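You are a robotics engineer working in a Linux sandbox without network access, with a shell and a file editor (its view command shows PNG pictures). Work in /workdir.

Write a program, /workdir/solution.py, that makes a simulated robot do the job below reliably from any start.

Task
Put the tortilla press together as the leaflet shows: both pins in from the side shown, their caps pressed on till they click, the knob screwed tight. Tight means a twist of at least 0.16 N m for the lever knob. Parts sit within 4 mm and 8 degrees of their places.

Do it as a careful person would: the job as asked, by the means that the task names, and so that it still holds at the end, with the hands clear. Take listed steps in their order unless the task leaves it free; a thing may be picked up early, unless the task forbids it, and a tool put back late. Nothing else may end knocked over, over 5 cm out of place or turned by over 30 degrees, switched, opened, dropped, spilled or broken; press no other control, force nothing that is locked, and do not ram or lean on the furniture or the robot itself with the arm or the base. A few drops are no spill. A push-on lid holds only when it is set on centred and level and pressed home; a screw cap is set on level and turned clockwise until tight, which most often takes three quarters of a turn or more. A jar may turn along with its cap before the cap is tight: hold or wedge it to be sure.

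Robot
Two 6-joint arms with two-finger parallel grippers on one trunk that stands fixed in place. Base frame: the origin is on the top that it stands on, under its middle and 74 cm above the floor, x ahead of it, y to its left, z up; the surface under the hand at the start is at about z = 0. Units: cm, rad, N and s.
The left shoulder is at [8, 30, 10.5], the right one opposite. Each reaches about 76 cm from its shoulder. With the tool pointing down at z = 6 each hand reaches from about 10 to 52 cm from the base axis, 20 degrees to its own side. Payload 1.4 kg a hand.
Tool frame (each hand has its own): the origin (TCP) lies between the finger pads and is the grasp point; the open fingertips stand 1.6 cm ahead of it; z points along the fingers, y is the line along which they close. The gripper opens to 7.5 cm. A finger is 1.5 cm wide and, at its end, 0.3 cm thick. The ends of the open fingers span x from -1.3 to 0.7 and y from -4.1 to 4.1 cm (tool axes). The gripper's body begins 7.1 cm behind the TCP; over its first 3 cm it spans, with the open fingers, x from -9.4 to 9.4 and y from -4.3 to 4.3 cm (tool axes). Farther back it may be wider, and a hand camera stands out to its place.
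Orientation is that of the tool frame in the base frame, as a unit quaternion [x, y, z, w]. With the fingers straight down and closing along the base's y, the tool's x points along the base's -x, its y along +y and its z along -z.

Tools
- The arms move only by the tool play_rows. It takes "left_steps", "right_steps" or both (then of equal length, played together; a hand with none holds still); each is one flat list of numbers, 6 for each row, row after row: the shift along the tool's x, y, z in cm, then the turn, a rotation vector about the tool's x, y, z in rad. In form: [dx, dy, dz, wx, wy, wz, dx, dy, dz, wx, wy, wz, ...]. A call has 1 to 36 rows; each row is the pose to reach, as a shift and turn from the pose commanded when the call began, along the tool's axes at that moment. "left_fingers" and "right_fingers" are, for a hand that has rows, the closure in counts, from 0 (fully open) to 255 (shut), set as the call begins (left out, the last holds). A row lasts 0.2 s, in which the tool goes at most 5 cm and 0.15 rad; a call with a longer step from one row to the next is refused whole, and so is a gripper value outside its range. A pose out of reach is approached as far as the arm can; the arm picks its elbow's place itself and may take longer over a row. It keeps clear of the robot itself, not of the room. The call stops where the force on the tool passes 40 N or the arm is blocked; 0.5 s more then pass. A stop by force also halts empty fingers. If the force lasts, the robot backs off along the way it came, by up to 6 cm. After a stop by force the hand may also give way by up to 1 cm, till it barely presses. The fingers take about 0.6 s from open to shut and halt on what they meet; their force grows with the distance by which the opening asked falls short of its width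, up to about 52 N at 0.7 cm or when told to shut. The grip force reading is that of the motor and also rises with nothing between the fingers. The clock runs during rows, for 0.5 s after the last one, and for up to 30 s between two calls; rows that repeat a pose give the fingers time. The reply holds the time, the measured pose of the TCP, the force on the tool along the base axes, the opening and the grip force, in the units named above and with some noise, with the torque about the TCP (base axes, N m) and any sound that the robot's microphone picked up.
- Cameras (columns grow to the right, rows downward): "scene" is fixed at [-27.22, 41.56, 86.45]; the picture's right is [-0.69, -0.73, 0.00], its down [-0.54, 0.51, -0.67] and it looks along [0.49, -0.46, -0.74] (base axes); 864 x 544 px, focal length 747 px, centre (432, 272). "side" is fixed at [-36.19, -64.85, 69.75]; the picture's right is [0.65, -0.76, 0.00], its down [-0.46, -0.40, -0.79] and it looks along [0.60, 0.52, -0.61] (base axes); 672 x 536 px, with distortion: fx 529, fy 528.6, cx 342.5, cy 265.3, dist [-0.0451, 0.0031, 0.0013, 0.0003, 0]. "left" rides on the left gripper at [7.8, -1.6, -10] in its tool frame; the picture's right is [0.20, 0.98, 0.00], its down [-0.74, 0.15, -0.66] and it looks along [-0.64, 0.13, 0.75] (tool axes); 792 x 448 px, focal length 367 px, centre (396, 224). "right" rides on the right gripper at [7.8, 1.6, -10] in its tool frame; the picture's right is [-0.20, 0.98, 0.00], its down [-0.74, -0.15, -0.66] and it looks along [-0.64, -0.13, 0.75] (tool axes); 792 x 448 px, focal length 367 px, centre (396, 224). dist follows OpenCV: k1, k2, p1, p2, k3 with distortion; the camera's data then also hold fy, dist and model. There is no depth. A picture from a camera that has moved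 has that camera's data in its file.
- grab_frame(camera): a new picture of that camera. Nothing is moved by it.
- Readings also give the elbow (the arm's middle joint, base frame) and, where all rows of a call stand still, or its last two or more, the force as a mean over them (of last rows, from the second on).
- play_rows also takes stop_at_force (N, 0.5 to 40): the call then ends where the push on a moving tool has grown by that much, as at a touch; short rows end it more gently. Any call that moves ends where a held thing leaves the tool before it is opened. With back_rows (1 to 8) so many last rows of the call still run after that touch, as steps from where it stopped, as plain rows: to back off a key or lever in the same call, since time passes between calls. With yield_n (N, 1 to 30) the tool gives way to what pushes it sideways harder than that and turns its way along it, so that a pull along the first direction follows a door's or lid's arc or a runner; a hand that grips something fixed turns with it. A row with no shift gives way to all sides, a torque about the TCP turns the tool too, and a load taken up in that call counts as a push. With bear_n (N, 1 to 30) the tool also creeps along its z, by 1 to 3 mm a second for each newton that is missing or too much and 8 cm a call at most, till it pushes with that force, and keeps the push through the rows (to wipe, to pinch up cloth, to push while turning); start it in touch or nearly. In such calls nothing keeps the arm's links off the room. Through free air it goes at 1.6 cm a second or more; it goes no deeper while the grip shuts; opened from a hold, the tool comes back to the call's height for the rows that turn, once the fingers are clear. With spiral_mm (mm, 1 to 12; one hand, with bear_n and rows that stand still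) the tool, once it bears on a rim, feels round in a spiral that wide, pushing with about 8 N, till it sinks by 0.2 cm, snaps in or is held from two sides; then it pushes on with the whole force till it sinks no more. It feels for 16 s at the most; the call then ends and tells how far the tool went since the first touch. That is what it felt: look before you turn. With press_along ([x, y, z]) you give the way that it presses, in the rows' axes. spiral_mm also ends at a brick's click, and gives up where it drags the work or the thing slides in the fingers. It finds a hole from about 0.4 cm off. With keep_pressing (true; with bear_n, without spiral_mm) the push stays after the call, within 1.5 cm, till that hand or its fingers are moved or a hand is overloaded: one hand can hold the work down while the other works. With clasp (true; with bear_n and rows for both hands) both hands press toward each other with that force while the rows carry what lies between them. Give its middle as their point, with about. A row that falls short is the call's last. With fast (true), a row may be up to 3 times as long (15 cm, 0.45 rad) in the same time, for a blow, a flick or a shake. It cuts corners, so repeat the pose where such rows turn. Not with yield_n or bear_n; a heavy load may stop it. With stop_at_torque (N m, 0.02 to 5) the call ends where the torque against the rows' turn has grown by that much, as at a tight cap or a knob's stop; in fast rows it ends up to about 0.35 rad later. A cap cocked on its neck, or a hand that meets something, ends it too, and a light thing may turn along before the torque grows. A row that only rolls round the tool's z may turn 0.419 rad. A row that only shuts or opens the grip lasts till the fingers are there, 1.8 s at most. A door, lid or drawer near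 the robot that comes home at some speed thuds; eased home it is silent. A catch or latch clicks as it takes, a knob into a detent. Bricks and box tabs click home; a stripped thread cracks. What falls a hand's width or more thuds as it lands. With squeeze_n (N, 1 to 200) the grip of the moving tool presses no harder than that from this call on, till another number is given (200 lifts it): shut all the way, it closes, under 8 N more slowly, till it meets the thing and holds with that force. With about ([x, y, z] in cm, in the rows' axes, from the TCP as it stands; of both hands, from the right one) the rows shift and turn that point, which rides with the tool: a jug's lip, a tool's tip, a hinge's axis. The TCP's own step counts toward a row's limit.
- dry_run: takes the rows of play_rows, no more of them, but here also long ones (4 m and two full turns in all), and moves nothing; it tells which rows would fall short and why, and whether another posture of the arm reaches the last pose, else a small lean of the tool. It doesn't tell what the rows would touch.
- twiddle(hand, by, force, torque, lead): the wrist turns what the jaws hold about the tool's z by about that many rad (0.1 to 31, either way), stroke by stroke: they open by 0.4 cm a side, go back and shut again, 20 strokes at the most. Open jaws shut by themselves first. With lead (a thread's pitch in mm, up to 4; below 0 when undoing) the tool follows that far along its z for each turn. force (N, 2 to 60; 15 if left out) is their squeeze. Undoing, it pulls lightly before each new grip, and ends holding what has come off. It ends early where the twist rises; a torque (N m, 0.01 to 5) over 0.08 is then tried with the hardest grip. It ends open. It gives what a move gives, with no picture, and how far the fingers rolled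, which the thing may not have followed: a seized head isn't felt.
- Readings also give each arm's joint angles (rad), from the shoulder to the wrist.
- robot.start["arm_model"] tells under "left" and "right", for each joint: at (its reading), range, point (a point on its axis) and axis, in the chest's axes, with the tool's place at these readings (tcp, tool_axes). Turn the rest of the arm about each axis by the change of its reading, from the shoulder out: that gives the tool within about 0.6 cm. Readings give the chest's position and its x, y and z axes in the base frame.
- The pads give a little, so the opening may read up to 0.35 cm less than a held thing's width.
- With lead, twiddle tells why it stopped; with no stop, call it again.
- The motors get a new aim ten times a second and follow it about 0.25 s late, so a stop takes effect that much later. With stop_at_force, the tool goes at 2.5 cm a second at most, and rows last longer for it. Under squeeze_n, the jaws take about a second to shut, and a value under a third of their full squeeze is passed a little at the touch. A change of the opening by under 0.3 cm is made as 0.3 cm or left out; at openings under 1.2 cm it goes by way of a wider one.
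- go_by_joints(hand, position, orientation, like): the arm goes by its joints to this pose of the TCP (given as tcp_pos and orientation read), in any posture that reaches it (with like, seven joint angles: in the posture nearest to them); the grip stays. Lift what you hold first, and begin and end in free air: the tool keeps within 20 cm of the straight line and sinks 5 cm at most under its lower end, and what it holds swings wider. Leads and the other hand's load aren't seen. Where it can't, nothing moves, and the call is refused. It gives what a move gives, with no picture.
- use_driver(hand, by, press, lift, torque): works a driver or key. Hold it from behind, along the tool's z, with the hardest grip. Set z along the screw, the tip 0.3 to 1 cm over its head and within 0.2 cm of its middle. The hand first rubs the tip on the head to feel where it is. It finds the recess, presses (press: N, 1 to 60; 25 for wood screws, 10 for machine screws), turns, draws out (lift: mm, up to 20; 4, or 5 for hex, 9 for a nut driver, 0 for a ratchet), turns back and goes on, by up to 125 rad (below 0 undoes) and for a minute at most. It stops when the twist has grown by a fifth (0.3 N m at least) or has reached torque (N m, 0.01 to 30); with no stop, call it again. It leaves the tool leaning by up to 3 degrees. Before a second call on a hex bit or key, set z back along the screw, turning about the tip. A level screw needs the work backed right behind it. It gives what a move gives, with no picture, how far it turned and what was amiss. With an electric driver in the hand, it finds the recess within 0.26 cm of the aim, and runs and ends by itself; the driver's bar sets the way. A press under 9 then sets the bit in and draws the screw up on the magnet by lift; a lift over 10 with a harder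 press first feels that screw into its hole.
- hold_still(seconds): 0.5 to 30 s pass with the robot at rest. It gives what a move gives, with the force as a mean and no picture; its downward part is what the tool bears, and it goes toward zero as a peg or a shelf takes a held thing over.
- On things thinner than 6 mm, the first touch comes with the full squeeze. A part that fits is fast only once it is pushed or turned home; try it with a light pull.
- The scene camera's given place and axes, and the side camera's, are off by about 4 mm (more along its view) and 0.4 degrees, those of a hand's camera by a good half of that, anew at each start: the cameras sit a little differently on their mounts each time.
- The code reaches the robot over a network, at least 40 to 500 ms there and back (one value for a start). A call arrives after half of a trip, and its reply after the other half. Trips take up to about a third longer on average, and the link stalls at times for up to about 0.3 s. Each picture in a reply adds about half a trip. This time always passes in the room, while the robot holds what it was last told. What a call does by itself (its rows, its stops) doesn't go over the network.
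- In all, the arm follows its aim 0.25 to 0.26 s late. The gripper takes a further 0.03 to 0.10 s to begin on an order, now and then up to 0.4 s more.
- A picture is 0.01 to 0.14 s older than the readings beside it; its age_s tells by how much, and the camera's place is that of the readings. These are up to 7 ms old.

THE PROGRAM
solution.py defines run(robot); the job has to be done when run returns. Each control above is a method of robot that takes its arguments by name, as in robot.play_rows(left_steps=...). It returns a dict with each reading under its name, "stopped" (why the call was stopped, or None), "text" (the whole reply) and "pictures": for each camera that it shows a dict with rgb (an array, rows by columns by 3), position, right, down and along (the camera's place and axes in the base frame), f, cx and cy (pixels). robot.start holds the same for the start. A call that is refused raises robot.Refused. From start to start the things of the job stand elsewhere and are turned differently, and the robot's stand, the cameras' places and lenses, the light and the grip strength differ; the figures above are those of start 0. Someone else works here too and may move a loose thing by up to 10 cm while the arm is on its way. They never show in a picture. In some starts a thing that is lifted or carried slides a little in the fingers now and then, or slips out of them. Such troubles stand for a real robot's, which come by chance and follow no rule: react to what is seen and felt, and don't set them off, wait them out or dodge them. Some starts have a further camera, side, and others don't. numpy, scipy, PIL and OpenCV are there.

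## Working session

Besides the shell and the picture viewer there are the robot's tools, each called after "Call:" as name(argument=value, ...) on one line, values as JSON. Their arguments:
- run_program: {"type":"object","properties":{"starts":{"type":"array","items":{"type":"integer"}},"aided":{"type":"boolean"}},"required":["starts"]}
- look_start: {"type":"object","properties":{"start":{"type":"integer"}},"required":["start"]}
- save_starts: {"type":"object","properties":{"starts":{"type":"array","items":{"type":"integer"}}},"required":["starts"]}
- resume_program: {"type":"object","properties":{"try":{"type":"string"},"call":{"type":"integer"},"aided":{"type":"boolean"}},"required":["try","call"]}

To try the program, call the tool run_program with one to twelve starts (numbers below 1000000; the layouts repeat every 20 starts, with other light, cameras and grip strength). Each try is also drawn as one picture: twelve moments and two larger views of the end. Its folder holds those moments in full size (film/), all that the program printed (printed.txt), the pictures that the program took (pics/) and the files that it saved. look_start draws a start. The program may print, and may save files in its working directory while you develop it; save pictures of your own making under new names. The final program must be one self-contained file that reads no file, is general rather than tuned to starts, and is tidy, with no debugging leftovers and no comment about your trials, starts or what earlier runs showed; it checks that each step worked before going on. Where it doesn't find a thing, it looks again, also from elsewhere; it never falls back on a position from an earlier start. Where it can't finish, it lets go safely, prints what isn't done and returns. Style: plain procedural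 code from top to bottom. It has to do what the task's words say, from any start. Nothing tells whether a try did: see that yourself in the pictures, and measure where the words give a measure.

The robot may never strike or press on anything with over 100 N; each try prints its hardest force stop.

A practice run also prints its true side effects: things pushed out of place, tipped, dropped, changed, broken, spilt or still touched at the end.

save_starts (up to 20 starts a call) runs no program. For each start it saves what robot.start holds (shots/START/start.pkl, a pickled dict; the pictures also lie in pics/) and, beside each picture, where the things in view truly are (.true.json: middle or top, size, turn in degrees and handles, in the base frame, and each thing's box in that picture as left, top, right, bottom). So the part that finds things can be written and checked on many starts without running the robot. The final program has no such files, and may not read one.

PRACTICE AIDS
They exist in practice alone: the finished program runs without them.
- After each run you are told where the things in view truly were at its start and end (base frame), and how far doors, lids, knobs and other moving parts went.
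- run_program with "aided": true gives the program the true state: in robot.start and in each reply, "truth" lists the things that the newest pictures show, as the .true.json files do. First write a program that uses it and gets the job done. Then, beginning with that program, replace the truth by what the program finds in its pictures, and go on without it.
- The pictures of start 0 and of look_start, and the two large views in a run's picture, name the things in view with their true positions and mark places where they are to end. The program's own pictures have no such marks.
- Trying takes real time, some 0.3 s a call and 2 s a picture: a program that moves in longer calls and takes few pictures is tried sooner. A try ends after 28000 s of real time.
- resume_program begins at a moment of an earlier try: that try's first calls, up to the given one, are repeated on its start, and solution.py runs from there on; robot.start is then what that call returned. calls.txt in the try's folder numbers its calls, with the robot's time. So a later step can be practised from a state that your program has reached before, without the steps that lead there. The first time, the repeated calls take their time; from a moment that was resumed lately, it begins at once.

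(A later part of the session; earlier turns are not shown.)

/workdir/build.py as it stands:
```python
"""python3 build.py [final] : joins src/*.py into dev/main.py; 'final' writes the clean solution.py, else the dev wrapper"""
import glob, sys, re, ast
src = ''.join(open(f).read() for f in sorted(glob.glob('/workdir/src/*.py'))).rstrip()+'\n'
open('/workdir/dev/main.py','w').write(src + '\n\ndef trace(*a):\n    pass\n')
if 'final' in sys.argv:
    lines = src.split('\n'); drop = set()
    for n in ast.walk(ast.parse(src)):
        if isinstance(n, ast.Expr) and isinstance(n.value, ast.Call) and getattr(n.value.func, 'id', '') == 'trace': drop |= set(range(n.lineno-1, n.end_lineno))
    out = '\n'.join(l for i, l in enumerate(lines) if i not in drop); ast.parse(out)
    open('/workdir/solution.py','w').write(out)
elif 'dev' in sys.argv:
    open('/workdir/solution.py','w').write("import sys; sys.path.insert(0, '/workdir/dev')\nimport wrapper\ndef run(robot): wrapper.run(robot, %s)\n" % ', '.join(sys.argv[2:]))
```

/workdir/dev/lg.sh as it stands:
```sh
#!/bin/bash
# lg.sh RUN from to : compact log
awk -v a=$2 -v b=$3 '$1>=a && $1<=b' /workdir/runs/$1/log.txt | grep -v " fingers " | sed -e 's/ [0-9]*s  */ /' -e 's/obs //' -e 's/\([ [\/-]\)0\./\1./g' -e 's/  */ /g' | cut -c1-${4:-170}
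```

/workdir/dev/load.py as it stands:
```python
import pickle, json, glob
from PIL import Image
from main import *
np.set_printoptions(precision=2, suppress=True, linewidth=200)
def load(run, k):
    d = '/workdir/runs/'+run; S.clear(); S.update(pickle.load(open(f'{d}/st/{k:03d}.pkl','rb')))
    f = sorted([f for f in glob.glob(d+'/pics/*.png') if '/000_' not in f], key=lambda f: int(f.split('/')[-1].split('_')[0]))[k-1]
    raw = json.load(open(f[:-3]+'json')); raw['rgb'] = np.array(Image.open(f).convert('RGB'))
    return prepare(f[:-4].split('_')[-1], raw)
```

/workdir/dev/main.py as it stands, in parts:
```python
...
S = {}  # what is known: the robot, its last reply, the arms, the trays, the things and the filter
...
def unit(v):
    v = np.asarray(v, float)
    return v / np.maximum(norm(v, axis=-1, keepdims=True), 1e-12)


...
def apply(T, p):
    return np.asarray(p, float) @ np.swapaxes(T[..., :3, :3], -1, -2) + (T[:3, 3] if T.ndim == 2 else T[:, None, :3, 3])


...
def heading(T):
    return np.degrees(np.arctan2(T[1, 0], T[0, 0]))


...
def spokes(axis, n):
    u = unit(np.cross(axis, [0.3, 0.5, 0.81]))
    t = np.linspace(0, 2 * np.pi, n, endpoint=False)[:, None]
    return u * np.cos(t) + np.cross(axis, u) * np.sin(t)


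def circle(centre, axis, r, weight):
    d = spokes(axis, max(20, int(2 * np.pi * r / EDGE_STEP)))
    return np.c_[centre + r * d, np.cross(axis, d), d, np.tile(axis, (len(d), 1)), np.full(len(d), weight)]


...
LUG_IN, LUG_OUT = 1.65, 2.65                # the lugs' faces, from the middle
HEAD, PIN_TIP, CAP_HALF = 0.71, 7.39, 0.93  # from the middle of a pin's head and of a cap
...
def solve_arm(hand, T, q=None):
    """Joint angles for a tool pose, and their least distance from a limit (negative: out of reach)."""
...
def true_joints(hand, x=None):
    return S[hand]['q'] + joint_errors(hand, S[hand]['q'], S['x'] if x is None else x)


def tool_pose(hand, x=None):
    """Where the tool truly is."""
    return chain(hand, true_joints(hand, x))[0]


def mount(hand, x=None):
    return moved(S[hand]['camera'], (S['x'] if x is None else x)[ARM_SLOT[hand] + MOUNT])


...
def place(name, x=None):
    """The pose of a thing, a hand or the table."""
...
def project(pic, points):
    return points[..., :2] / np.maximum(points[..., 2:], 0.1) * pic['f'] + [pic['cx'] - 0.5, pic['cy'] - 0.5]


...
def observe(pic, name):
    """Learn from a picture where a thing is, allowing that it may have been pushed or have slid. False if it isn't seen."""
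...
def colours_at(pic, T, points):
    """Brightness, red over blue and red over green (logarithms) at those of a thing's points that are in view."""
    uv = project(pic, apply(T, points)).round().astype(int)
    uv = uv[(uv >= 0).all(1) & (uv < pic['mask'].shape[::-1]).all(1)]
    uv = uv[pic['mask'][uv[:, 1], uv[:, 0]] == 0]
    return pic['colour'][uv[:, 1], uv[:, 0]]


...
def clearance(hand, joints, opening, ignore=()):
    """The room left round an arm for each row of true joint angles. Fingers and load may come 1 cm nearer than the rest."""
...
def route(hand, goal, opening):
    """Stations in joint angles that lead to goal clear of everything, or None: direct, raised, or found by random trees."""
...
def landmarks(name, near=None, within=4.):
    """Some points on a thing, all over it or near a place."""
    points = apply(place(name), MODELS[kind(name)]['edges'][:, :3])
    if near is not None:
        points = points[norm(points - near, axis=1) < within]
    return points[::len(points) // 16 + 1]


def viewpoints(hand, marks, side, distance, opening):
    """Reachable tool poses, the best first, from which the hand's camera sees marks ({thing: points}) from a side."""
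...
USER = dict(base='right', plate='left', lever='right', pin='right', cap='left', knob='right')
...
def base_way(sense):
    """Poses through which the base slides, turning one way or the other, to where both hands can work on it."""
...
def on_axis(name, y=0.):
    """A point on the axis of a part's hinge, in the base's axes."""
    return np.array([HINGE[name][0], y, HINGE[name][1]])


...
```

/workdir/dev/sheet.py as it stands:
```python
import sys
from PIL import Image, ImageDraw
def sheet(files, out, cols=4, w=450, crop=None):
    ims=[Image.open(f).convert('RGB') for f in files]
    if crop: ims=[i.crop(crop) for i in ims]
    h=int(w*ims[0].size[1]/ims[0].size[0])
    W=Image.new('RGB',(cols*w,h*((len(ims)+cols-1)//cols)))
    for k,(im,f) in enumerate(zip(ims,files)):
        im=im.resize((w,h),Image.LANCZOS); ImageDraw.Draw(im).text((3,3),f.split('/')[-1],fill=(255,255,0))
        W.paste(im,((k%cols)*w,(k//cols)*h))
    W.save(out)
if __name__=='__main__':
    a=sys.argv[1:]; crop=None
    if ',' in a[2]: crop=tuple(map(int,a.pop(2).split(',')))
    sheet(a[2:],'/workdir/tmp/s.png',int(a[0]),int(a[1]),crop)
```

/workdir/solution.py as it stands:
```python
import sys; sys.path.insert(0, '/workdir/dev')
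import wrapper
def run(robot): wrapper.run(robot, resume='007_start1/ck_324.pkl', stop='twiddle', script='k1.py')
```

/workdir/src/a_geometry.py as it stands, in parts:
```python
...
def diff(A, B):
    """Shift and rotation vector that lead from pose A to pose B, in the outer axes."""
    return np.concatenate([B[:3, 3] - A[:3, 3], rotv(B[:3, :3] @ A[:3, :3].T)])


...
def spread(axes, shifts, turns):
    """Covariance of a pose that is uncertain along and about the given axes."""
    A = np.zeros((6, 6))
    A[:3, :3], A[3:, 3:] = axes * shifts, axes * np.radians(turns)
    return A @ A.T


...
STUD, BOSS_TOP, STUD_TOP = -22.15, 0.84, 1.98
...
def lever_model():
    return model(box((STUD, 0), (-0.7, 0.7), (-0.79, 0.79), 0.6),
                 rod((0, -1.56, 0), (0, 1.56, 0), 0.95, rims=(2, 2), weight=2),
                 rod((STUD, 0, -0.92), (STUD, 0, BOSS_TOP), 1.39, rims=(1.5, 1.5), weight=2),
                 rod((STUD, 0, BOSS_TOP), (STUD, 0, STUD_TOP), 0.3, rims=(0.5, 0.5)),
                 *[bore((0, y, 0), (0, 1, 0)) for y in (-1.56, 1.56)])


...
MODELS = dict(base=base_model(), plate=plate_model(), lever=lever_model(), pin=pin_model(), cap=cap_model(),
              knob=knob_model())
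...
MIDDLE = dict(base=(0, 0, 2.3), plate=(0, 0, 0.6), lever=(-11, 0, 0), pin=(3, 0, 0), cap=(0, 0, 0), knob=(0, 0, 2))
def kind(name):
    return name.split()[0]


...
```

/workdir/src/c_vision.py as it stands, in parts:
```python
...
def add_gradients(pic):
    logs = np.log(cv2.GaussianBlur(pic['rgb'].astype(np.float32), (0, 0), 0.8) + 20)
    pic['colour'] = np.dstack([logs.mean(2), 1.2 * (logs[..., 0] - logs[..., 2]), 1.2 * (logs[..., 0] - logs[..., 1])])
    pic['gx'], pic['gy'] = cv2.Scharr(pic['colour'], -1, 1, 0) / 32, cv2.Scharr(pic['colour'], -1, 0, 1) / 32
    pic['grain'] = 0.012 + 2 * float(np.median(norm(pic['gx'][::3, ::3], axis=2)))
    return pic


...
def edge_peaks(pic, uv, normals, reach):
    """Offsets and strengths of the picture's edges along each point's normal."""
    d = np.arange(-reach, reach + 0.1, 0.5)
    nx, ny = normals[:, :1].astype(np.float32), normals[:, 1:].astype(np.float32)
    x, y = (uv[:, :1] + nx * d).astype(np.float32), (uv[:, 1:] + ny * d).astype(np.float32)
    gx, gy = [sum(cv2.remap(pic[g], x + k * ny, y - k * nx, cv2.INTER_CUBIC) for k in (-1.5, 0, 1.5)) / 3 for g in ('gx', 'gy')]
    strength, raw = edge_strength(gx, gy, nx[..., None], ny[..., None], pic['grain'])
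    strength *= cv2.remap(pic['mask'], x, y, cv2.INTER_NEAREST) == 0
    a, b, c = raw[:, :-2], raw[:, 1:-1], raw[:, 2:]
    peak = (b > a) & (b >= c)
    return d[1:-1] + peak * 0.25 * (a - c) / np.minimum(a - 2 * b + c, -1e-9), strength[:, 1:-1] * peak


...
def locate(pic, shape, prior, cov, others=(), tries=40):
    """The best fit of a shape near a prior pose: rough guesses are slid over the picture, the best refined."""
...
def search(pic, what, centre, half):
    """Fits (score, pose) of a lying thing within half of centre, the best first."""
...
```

View /workdir/tmp/s.png

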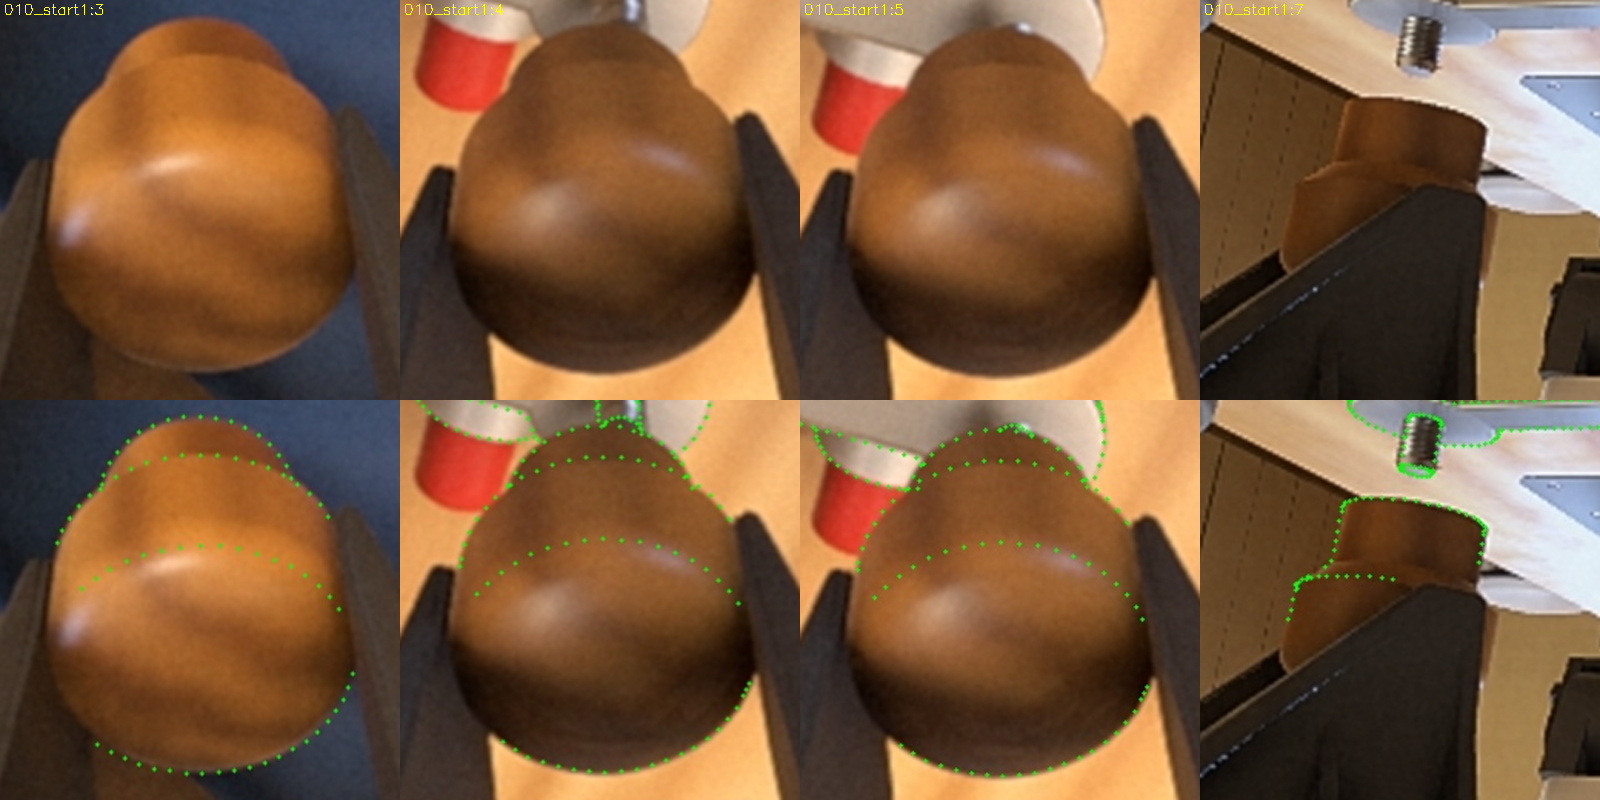

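```bash
cd /workdir/dev; export OMP_NUM_THREADS=1; cat > t_knob.py <<'E'
from load import *
tiles=[]
for run,k in (('010_start1',7),('008_start1',8),('010_start1',8),('009_start1',8)):
    pic=load(run,k)
    for n in ('base','lever','knob'): observe(pic,n)
    T=inv(pic['pose'])@place('knob'); eye=inv(T)[:3,3]; print(eye, np.degrees(np.arcsin(unit(eye-(0,0,2))[2])))
    u=unit(np.cross([0,0,1],eye)); sc=70
    r,z=np.meshgrid(np.arange(-2.5,2.5,1/sc),np.arange(4.5,-2.6,-1/sc))
    uv=project(pic,apply(T,r[...,None]*u+z[...,None]*np.array([0,0,1]))).astype(np.float32)
    im=cv2.remap(pic['rgb'][...,::-1].copy(),uv,None,cv2.INTER_CUBIC); im=(255*(im/255)**.6).astype(np.uint8)
    for a in np.arange(-2,2.1,.5):
        for b in np.arange(-2.5,4.1,.5): cv2.circle(im,(int((a+2.5)*sc),int((4.5-b)*sc)),2 if a%1==0 and b%1==0 else 1,(0,255,0) if b else (0,255,255),-1)
    tiles.append(im)
cv2.imwrite('../tmp/s.png',np.hstack(tiles))
E
python3 t_knob.py
```

```text
[  9.36 -24.31   7.14] 11.166465702290326
[ 21.87 -15.18   7.48] 11.622492642777116
[19.04 -4.37 14.84] 33.31686653106887
[ 21.84 -15.16   7.52] 11.73547405328831
```

View /workdir/tmp/s.png

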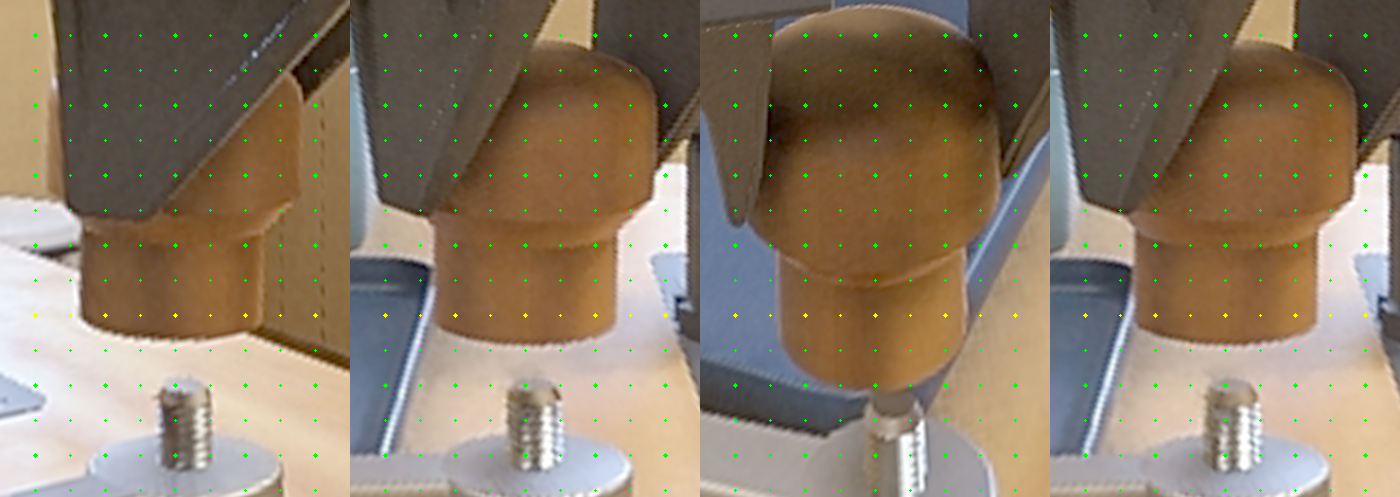

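```bash
cd /workdir; export OMP_NUM_THREADS=1; python3 - <<'E'
p='src/c_vision.py'; s=open(p).read()
s=s.replace("""    strength *= cv2.remap(pic['mask'], x, y, cv2.INTER_NEAREST) == 0
""","""    strength *= cv2.remap(pic['mask'], x, y, cv2.INTER_NEAREST) == 0
    raw *= cv2.remap(pic['light'], x, y, cv2.INTER_CUBIC)
""").replace("""    pic['grain'] =""","""    pic['light'] = np.exp(pic['colour'][..., 0])
    pic['grain'] =""")
open(p,'w').write(s)
p='src/a_geometry.py'; s=open(p).read()
s=s.replace("(STUD, 0, STUD_TOP), 0.3, rims","(STUD, 0, STUD_TOP), 0.36, rims")
open(p,'w').write(s)
E
python3 build.py; cd dev; cat > t_bias.py <<'E'
from load import *
import re,sys
def held_pics(run,name):
    out=[];on=False
    for l in open(f'/workdir/runs/{run}/log.txt'):
        if ' grasp ' in l: on = name in l
        if 'STAGE' in l and 'twiddle' not in l: on=False
        m=re.search(r'obs p(\d+) (\w) '+name,l)
        if on and m and m[2]==USER[kind(name)][0]: out.append(int(m[1]))
    return out
for run,name in (('010_start1','knob'),('007_start1','cap 1'),('007_start1','cap 2'),('007_start1','pin 1'),('007_start1','pin 2'),('007_start0','pin 1'),('007_start8','pin 1')):
    ks=held_pics(run,name)[:4]; print(run,name,ks)
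    pic=load(run,ks[0]); prior=inv(pic['pose'])@place(name); h=pic['camera']; M0=mount(h)
    cov=spread(prior[:3,:3],(.4,.1,.4),(3,5,1.5))
    for k in ks:
        pic=load(run,k); out=[]
        for g in (0,1,2):
            pic['light']=np.exp(g*pic['colour'][...,0])
            T,s,H=locate(pic,MODELS[kind(name)],prior,cov,(),25)
            out+=['| %.2f'%s, 'r %.2f'%norm(apply(T,MIDDLE[kind(name)])), np.degrees(diff(M0@prior,M0@T)[3:]).round(1)]
        print(k,*out)
E
python3 t_bias.py
```

```text
010_start1 knob [3, 4, 5, 9]
3 | 0.58 r 13.85 [-0.3  3.   0. ] | 0.59 r 13.92 [-0.2  2.9  0. ] | 0.59 r 14.01 [-0.1  2.9  0. ]
4 | 0.56 r 14.10 [ 0.5  0.1 -0. ] | 0.54 r 14.00 [ 0.5  0.4 -0. ] | 0.51 r 13.93 [ 0.6  0.7 -0. ]
5 | 0.56 r 14.09 [ 0.5 -0.3  0. ] | 0.55 r 14.01 [ 0.6  0.3 -0. ] | 0.53 r 13.96 [ 0.6  1.  -0. ]
9 | 0.57 r 14.12 [ 0.6  0.2 -0. ] | 0.56 r 14.03 [ 0.5  0.5 -0. ] | 0.54 r 13.96 [ 0.4  0.6 -0. ]
007_start1 cap 1 [53, 54, 55, 58]
53 | 0.62 r 13.84 [-0.   1.8 -0.2] | 0.62 r 13.83 [-0.  -4.5  0. ] | 0.61 r 13.78 [-0.  -4.5  0.1]
54 | 0.62 r 13.77 [ 0.  -0.9  0.2] | 0.59 r 13.73 [ 0.  -1.3  0.1] | 0.59 r 13.71 [-0.  -2.4  0.4]
55 | 0.66 r 13.88 [-0.   0.4 -0.1] | 0.66 r 13.81 [ 0.  -0.9  0.2] | 0.66 r 13.76 [-0.  -2.1  0.6]
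58 | 0.62 r 13.82 [ 0.  -0.4  0.2] | 0.60 r 13.83 [-0.  -2.   0.4] | 0.59 r 13.84 [-0.  -2.3  0.5]
007_start1 cap 2 [95, 96, 97]
95 | 0.67 r 13.85 [0.1 2.4 0.1] | 0.67 r 13.72 [-0.   2.4 -0. ] | 0.62 r 13.64 [-0.   2.4 -0. ]
96 | 0.64 r 13.83 [0.1 2.  0.1] | 0.60 r 13.75 [-0.1  2.3 -0.1] | 0.59 r 13.69 [-0.1  2.5 -0.2]
97 | 0.58 r 13.77 [-0.   1.3 -0. ] | 0.54 r 13.72 [-0.1  1.9 -0.2] | 0.54 r 13.68 [-0.1  2.4 -0.2]
007_start1 pin 1 [37, 38, 39, 42]
37 | 0.64 r 15.74 [-0.   1.2 -0.5] | 0.66 r 15.78 [-0.1  1.4 -0.7] | 0.62 r 15.79 [-0.1  1.6 -0.7]
38 | 0.50 r 16.05 [-0.   3.8 -0.1] | 0.54 r 15.82 [-0.1  1.5 -0.6] | 0.56 r 15.84 [-0.1  1.5 -0.6]
39 | 0.52 r 15.93 [-0.   3.  -0.2] | 0.57 r 15.93 [-0.1  3.  -0.3] | 0.56 r 15.93 [-0.1  3.  -0.3]
42 | 0.54 r 15.94 [0.  3.5 0.2] | 0.55 r 15.94 [0.  3.3 0.1] | 0.53 r 15.92 [-0.   3.2 -0. ]
007_start1 pin 2 [77, 78, 79, 82]
77 | 0.61 r 15.66 [-0.   1.3 -0.2] | 0.61 r 15.72 [-0.1  1.3 -0.2] | 0.60 r 15.76 [-0.1  1.4 -0.3]
78 | 0.57 r 16.19 [0.2 3.8 0.7] | 0.56 r 16.09 [0.3 3.5 0.8] | 0.55 r 15.73 [-0.   1.5 -0.1]
79 | 0.56 r 16.11 [0.2 3.  0.6] | 0.55 r 16.05 [0.2 3.2 0.7] | 0.54 r 15.94 [0.2 3.3 0.5]
82 | 0.53 r 16.06 [0.1 2.9 0.3] | 0.53 r 15.98 [0.1 3.  0.4] | 0.52 r 15.90 [0.1 3.1 0.3]
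007_start0 pin 1 [37, 38, 39, 42]
37 | 0.64 r 15.67 [0.  1.7 0.2] | 0.72 r 15.72 [-0.   1.7 -0.1] | 0.69 r 15.76 [-0.   1.7 -0.3]
38 | 0.49 r 16.30 [0.2 5.7 0.6] | 0.45 r 16.11 [0.  4.2 0.1] | 0.43 r 16.02 [-0.   3.4 -0.1]
39 | 0.46 r 16.25 [0.3 5.4 0.8] | 0.46 r 16.14 [0.1 4.1 0.4] | 0.45 r 15.90 [-0.   1.9 -0.1]
42 | 0.50 r 16.20 [0.2 5.3 0.5] | 0.51 r 16.16 [0.1 4.9 0.4] | 0.51 r 16.12 [0.1 4.5 0.2]
007_start8 pin 1 [40, 41, 42, 45]
40 | 0.63 r 15.80 [0.  2.1 0.1] | 0.68 r 15.86 [-0.   2.3 -0.2] | 0.65 r 15.89 [-0.1  2.1 -0.4]
41 | 0.60 r 16.21 [0.2 4.8 0.8] | 0.58 r 16.00 [0.1 3.1 0.4] | 0.58 r 15.88 [0.  2.5 0.1]
42 | 0.54 r 16.13 [0.2 4.2 0.7] | 0.53 r 15.98 [0.1 2.9 0.3] | 0.56 r 15.80 [-0.   1.8 -0. ]
45 | 0.49 r 16.16 [0.1 3.5 0.5] | 0.52 r 16.10 [0.1 3.4 0.5] | 0.51 r 16.06 [0.1 3.2 0.5]
```

```bash
cd /workdir; export OMP_NUM_THREADS=1; sed -i "s/np.exp(pic\['colour'\]\[..., 0\])/np.exp(1.5 * pic['colour'][..., 0])/" src/c_vision.py; python3 build.py; dev/lg.sh 007_start32 0 125 110; echo; grep -h TROUBLE runs/007_start29/log.txt
```

```text
1 STAGE find the base wall 1 cpu 1
7 p5 r base .60/.60/.60/.21/.60 new sur 4 d 2.11 5.4 r 27 err[-.74 .78 .00] yaw -3.4
10 p6 r base .63/.63 sur 10 d 1.55 2.7 r 29 err[-.73 .68 -.00] yaw -1.8
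12 p7 r base .67/.67 sur 14 d .85 2.1 r 26 err[-1.24 .31 .01] yaw -.7
15 p8 l base .57/.57 sur 11 d .90 4.1 r 29 err[-.09 -.30 .02] yaw -2.3
17 p9 l base .59/.59 sur 7 d .39 .6 r 27 err[.11 -.54 .02] yaw -2.6
21 p12 l plate .62/.65/.62/.43/.65 new sur 8 d .20 1.4 r 27 err[-1.43 -2.24 .08] yaw 177.3
25 p15 r lever .76/.77/.77/.43/.77 new sur 13 d 1.46 2.3 r 24 err[-.80 -.71 -.01] yaw -2.3
29 p18 r knob .55/.56/.56 new sur 2 d .26 2.8 r 18 err[-1.65 -.55 .03]
30 p19 s base .50 sur 18 d 1.60 2.1 r 143 err[.04 -.73 -.02] yaw -2.4
30 p19 s plate .48 sur 10 d 1.99 .9 r 165 err[-1.94 -2.18 .08] yaw 178.0
30 p19 s lever .00 UNSEEN sur 0 d .00 .0 r 131 err[-.71 -.27 -.03] yaw -1.4
31 STAGE set the base out wall 101 cpu 23
34 p20 l base .60/.60 sur 4 d .29 .5 r 26 err[-.18 -.17 -.03] yaw -1.5
36 p21 l base .59/.59 sur 1 d .05 .2 r 24 err[-.15 -.17 -.03] yaw -1.5
40 grasp left base [-.08 .03 -.07] [-.05 -.26 .04] gap 5.28 60.40
47 p22 l base .64/.64 sur 1 d .54 1.2 r 30 err[-.30 -.30 -.00] yaw -2.3
49 p23 l base .62/.62 sur 8 d .57 .3 r 26 err[.13 -.44 .01] yaw -2.5
51 p24 l base .63/.63 sur 5 d .13 .2 r 24 err[.20 -.43 .01] yaw -2.5
55 grasp left base [.07 .04 .01] [-.13 -.07 .04] gap 5.28 59.70
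62 p25 l base .62/.62 sur 2 d .65 3.1 r 27 err[.06 -.39 .00] yaw -2.4
64 p26 l base .62/.62 sur 1 d .20 .3 r 26 err[.11 -.43 .01] yaw -2.4
66 p27 l base .62/.62 sur 1 d .07 .1 r 24 err[.11 -.43 .01] yaw -2.4
70 grasp left base [.00 .09 .07] [-.08 .19 -.11] gap 5.28 59.90
77 p28 l base .62/.62 sur 4 d .76 .6 r 27 err[.37 -.21 .02] yaw -2.3
79 p29 l base .64/.64 sur 10 d .27 .5 r 26 err[.25 -.39 .00] yaw -2.1
81 p30 l base .62/.63 sur 4 d .08 .1 r 24 err[.21 -.44 .00] yaw -2.1
85 grasp left base [-.11 .01 -.02] [.10 -.11 .12] gap 5.28 59.60
92 p31 l base .61/.61 sur 2 d .47 1.0 r 27 err[.11 -.50 -.01] yaw -2.7
92 TROUBLE the base did not come to its place
95 p32 l base .60/.60 sur 3 d .17 .2 r 28 err[.16 -.48 -.02] yaw -2.9
97 p33 l base .64/.64 sur 1 d .16 .1 r 25 err[.11 -.49 -.01] yaw -2.8
99 p34 l base .62/.62 sur 1 d .07 .1 r 24 err[.09 -.50 -.01] yaw -2.8
103 grasp left base [.00 -.04 -.06] [.18 .01 .13] gap 5.28 60.00
110 p35 l base .60/.60 sur 2 d .63 .4 r 27 err[.25 -.19 -.01] yaw -2.2
112 p36 l base .65/.65 sur 5 d .39 .4 r 25 err[.10 -.31 -.00] yaw -2.3
114 p37 l base .62/.62 sur 1 d .06 .1 r 24 err[.08 -.32 -.00] yaw -2.2
118 grasp left base [-.02 .06 .01] [.05 -.12 -.10] gap 5.28 59.90
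125 p38 l base .62/.62 sur 2 d .27 1.2 r 27 err[-.02 -.41 .01] yaw -2.5

139 288s TROUBLE the pin and the base were not seen together
190 414s TROUBLE the pin stuck in its hinge
243 544s TROUBLE the pin stuck in its hinge
252 561s TROUBLE the pin and the base were not seen together
```

```bash
cd /workdir/dev; export OMP_NUM_THREADS=1; cat > t_bore.py <<'E'
from load import *
import re,sys,glob
tiles=[]
for run in sorted(glob.glob('/workdir/runs/007*')):
    run=run.split('/')[-1]; n=0
    for l in open(f'/workdir/runs/{run}/log.txt'):
        m=re.search(r'obs p(\d+) l (cap \d)',l)
        if ' new ' in l: n=0; continue
        if m and n<1 and 'UNSEEN' not in l:
            n+=1; pic=load(run,int(m[1])); name=m[2]; observe(pic,name)
            T=inv(pic['pose'])@place(name); facing=unit(inv(T)[:3,3])[0]; end=np.array([np.sign(facing)*CAP_HALF,0,0])
            c=[np.median(colours_at(pic,T,end+r*spokes(np.array([1.,0,0]),12))[:,0]) for r in (0.0,0.12,0.5,0.65)]
            print(run,m[1],name,'%.2f'%facing,np.array(c), '%.0f'%heading(place(name)))
            tiles.append(cv2.resize(cv2.getRectSubPix(pic['rgb'][...,::-1].copy(),(60,60),tuple(project(pic,T[:3,3]))),(200,200),interpolation=cv2.INTER_CUBIC))
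cv2.imwrite('../tmp/s.png',np.hstack(tiles))
E
python3 t_bore.py
```

```text
007_start1 51 cap 1 -0.48 [3.91 3.89 3.92 3.93] -86
007_start1 93 cap 2 -0.71 [3.83 3.79 3.8  3.78] -85
007_start19 50 cap 1 -0.70 [3.52 3.61 4.16 4.15] 90
007_start22 54 cap 1 -0.61 [3.59 3.46 4.04 4.05] 94
007_start33 52 cap 1 0.51 [3.92 3.92 3.9  3.98] 90
```

View /workdir/tmp/s.png

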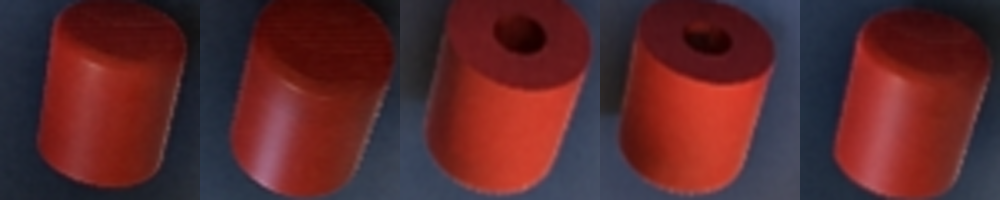

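```bash
cd /workdir/dev; export OMP_NUM_THREADS=1; cat > t_x.py <<'E'
from load import *
for k in (20,23,26,29,33,36):
    S.clear(); S.update(pickle.load(open(f'/workdir/runs/007_start32/st/{k:03d}.pkl','rb')))
    print(k, place('base')[:2,3], '%.1f'%heading(place('base')), base_way(1)[-1][:2,3], [T[:2,3] for T in S['trays'].values()])
import json
for n in range(20):
    t={}
    for f in glob.glob(f'/workdir/shots/{n}/pics/*.true.json'):
        d=json.load(open(f)); 
        for x in (d if isinstance(d,list) else d['things']): t[x['name']]=x.get('centre',x.get('middle'))
    a,b=t.get('blue plate tray'),t.get('blue lever tray')
    print(n, 'mid %.1f half %.1f x %.1f'%((a[1]+b[1])/2,(a[1]-b[1])/2-14,(a[0]+b[0])/2), 'base',t.get('press base',[0,0])[:2], 'leaflet', t.get('press leaflet',[0,0])[:2])
E
python3 t_x.py; python3 sheet.py 2 700 ../runs/007_start32/ov/012.jpg ../runs/007_start32/ov/031.jpg
```

```text
20 [33.17  9.27] -24.4 [27.    0.25] [array([36.5, 39. ]), array([ 33.5, -24. ])]
23 [26.79  6.69] 3.7 [27.    0.25] [array([36.5, 39. ]), array([ 33.5, -24. ])]
26 [27.25  6.59] 6.6 [27.    0.25] [array([36.5, 39. ]), array([ 33.5, -24. ])]
29 [27.85  6.38] 3.7 [27.    0.25] [array([36.5, 39. ]), array([ 33.5, -24. ])]
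33 [27.76  5.79] 4.1 [27.    0.25] [array([36.5, 39. ]), array([ 33.5, -24. ])]
36 [27.94  5.79] 3.8 [27.    0.25] [array([36.5, 39. ]), array([ 33.5, -24. ])]
0 mid -11.2 half 16.8 x 31.0 base [29.6, -12.1] leaflet [58.8, -10.0]
1 mid 10.0 half 16.2 x 34.7 base [26.8, 8.5] leaflet [63.8, 10.0]
2 mid -0.6 half 16.4 x 35.0 base [24.9, 1.1] leaflet [0, 0]
3 mid -0.2 half 15.7 x 35.9 base [24.2, -0.5] leaflet [0, 0]
4 mid -10.1 half 15.6 x 30.6 base [21.2, -10.7] leaflet [58.8, -10.0]
5 mid -5.0 half 15.5 x 36.2 base [29.4, -4.6] leaflet [63.8, -5.0]
6 mid 9.5 half 15.6 x 35.2 base [32.2, 8.6] leaflet [63.8, 10.0]
7 mid 0.0 half 15.5 x 36.2 base [33.3, 1.0] leaflet [0, 0]
8 mid -5.9 half 16.4 x 35.9 base [22.0, -7.3] leaflet [63.9, -6.3]
9 mid -5.6 half 16.1 x 35.3 base [41.1, -5.2] leaflet [63.8, -5.0]
10 mid 9.4 half 16.1 x 35.6 base [28.7, 7.3] leaflet [63.8, 10.0]
11 mid -10.8 half 16.2 x 30.5 base [20.4, -8.5] leaflet [58.8, -10.0]
12 mid 9.2 half 16.4 x 35.2 base [33.6, 9.3] leaflet [63.8, 10.0]
13 mid -10.1 half 15.6 x 31.1 base [25.2, -10.3] leaflet [0, 0]
14 mid -1.2 half 16.7 x 35.5 base [28.4, -0.8] leaflet [0, 0]
15 mid 9.3 half 16.1 x 35.7 base [37.6, 8.5] leaflet [63.8, 10.0]
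16 mid 4.8 half 15.8 x 35.5 base [23.7, 4.6] leaflet [63.8, 5.0]
17 mid 4.9 half 15.4 x 36.0 base [25.0, 4.7] leaflet [63.8, 5.0]
18 mid 4.9 half 15.5 x 36.0 base [38.4, 5.4] leaflet [63.8, 5.0]
19 mid -0.5 half 16.0 x 35.8 base [37.6, -0.1] leaflet [0, 0]
```

View /workdir/tmp/s.png

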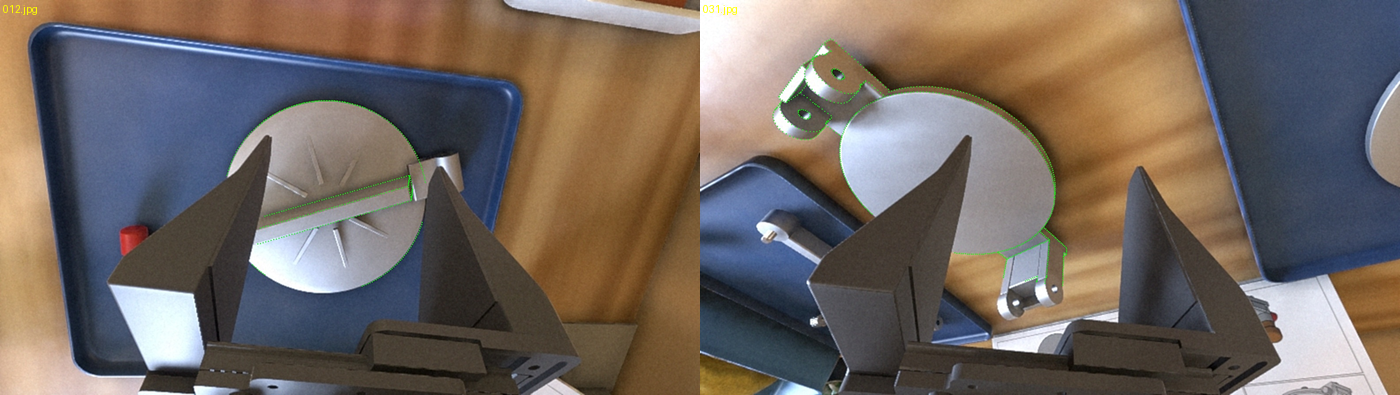

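```bash
cd /workdir/dev; export OMP_NUM_THREADS=1; cat mock.py; ./lg.sh 007_start29 134 140 100; cat > t_x.py <<'E'
from load import *
import time
for run,k,hand,name,near,sides in (('007_start1',55,'right','cap 1',on_axis('cap 1',LUG_OUT+1),[(1,-.3,.7),(0,-.5,1),(-1,-.5,1)]),):
    load(run,k)
    for side in sides:
        marks={n: landmarks(n, apply(place('base'), near), 8 if kind(n)=='pin' else 4.5) for n in ('base',name)}
        t=time.time(); V=viewpoints(hand,marks,place('base')[:3,:3]@side,15,1.3); t=time.time()-t
        print(side,len(V),'%.1fs'%t,[(str((V_@mount(hand))[:3,3]-apply(place('base'),near)), route(hand,solve_arm(hand,V_)[0],1.3) is not None) for V_ in V[:9:3]])
    print(clearance(hand,[true_joints(hand)],1.3), tool_pose(hand)[:3,3])
E
python3 t_x.py
```

```text
"""Kinematic stand-in for the robot, to try the planners: perfect sight, no physics."""
import sys, pickle, json, types, time, traceback
import main as M
from main import *
from t_find import NAMES, truepose
np.set_printoptions(precision=1, suppress=True, linewidth=200)
def go(n, verbose):
    s = pickle.load(open(f'/workdir/shots/{n}/start.pkl','rb')); th = {}
    for c in s['pictures']:
        for t in json.load(open(f'/workdir/shots/{n}/pics/000_{c}.true.json'))['things']: th[(t['name'],tuple(t['centre']))] = t
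    true = {}
    for w in NAMES:
        for k, t in enumerate([t for t in th.values() if t['name']==NAMES[w]]): true[w+(f' {k+1}' if w in ('pin','cap') else '')] = truepose(w, t)
    st = dict({k: v for k, v in s.items() if k!='pictures'}, stopped=None, text=''); N = dict(pics=0, rows=0, calls=0); out = []
    class Refused(Exception): pass
    def play_rows(**k):
        N['calls'] += 1
        for h in HANDS:
            if h+'_steps' in k:
                R = np.array(k[h+'_steps']).reshape(-1,6); P = [np.eye(4)]+[moved(np.eye(4), r) for r in R]; N['rows'] += len(R)
                for a, b in zip(P, P[1:]): d = diff(a,b); assert norm(d[:3])<=5 and norm(d[3:])<=.15, d
                T = tool_reading(st,h) @ P[-1]; q, m = solve_arm(h, T, S[h]['q'])
                st[h+'_tcp_pos'] = T[:3,3]; st[h+'_orientation'] = Rotation.from_matrix(T[:3,:3]).as_quat(); st[h+'_joint angles'] = np.insert(q,2,0)
                if h+'_fingers' in k:
                    g = 7.5*(1-k[h+'_fingers']/255); near = [nm for nm in S['things'] if distance_to(MODELS[kind(nm)], apply(inv(place(nm))@T, [[0,0,.9]]))[0]<(.7 if nm=='base' else .1)]
                    st[h+'_finger_gap'] = max([g]+[WIDTH[kind(nm)]-.1 for nm in near[-1:]])
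        return dict(st)
    robot = types.SimpleNamespace(start=s, Refused=Refused, play_rows=play_rows, hold_still=lambda **k: dict(st), twiddle=lambda **k: dict(st))
    def snap(c):
        N['pics'] += 1
        if verbose and c in HANDS: C = tool_pose(c)@mount(c); print('   snap', c, 'eye-base', C[:3,3]-(place('base') if 'base' in S['things'] else true['base'])[:3,3], 'tcp', tool_pose(c)[:3,3], 'z', tool_pose(c)[:3,2], 'q', S[c]['q'])
        return dict(camera=c)
    def trays(p): S['trays'] = {h: shift(*t['centre'][:2])@turn(z=t['yaw']+90) for h, nm in zip(HANDS, ('blue plate tray','blue lever tray')) for t in th.values() if t['name']==nm}; return True
    def rec(pic, name, g): believe(name,'table',g,1,1); return True
    def obs(p, nm):
        if parent(nm)=='base' and nm in SEAT: believe(nm,'base',SEAT[nm],.1,1)
        return True
    def trace(w, *a):
        if w=='note' and a[0]=='TROUBLE' and verbose: traceback.print_exc(limit=6)
        if w=='stage' and verbose: print(a[0], N)
        if w=='grasp': out.append(a[1]+a[0][0])
    M.match = lambda p, n: (0, 0); M.snap = snap; M.find_trays = trays; M.observe = obs; M.observe_fingers = lambda p: 0; M.guesses = lambda h, nm, last: [true[nm] if last is None else last]; M.recognise = rec; M.trace = trace
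    real = M.__dict__.setdefault('real_pushing', M.pushing)
    def push(hand, T, point, force):
        q = real(hand, T, point, force); m = np.minimum(q-S[hand]['range'][:,0], S[hand]['range'][:,1]-q)
        if norm(force)>17: S['clicked'] = True
        if norm(force)>17: out.append('[%s m%.2f d%.0f c%.1f]' % (hand[0], m.min(), norm(diff(T, chain(hand,q)[0])[:3]), between(*[body_balls(h,true_joints(h),gap(h)) for h in HANDS]).min()))
        return joints_at(hand, T)
    M.pushing = push
    t0 = time.time(); M.run(robot); print(n, N, 'cpu %.0f' % (time.time()-t0), 'base', place('base')[:2,3], ' '.join(out), flush=True)
if __name__=='__main__':
    for n in [a for a in sys.argv[1:] if a!='v']: go(int(n), 'v' in sys.argv)
134 p43 r pin 1 .70/.69 sur 2 d .16 2.3 r 16 err[-.32 -1.07 -.06]
137 p44 r pin 1 .60/.60 sur 0 d .03 .1 r 16 err[-.18 .00 .39]
137 p44 r base .67/.68 sur 3 d .32 .7 r 27 err[-.11 -.16 .06] yaw -.9
139 p45 r base .69/.69 sur 2 d .05 .3 r 26 err[-.10 -.16 .06] yaw -.8
139 p45 r pin 1 .60/.60 sur 0 d .00 .0 r 16 err[-.22 -.16 .30]
139 TROUBLE the pin and the base were not seen together
(1, -0.3, 0.7) 1 0.8s [('[ 15.52 -21.15   6.38]', True)]
(0, -0.5, 1) 0 0.6s []
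(-1, -0.5, 1) 1 0.7s [('[-21.1  -17.52  14.72]', True)]
[6.91] [ 30.15 -31.05  16.  ]
```

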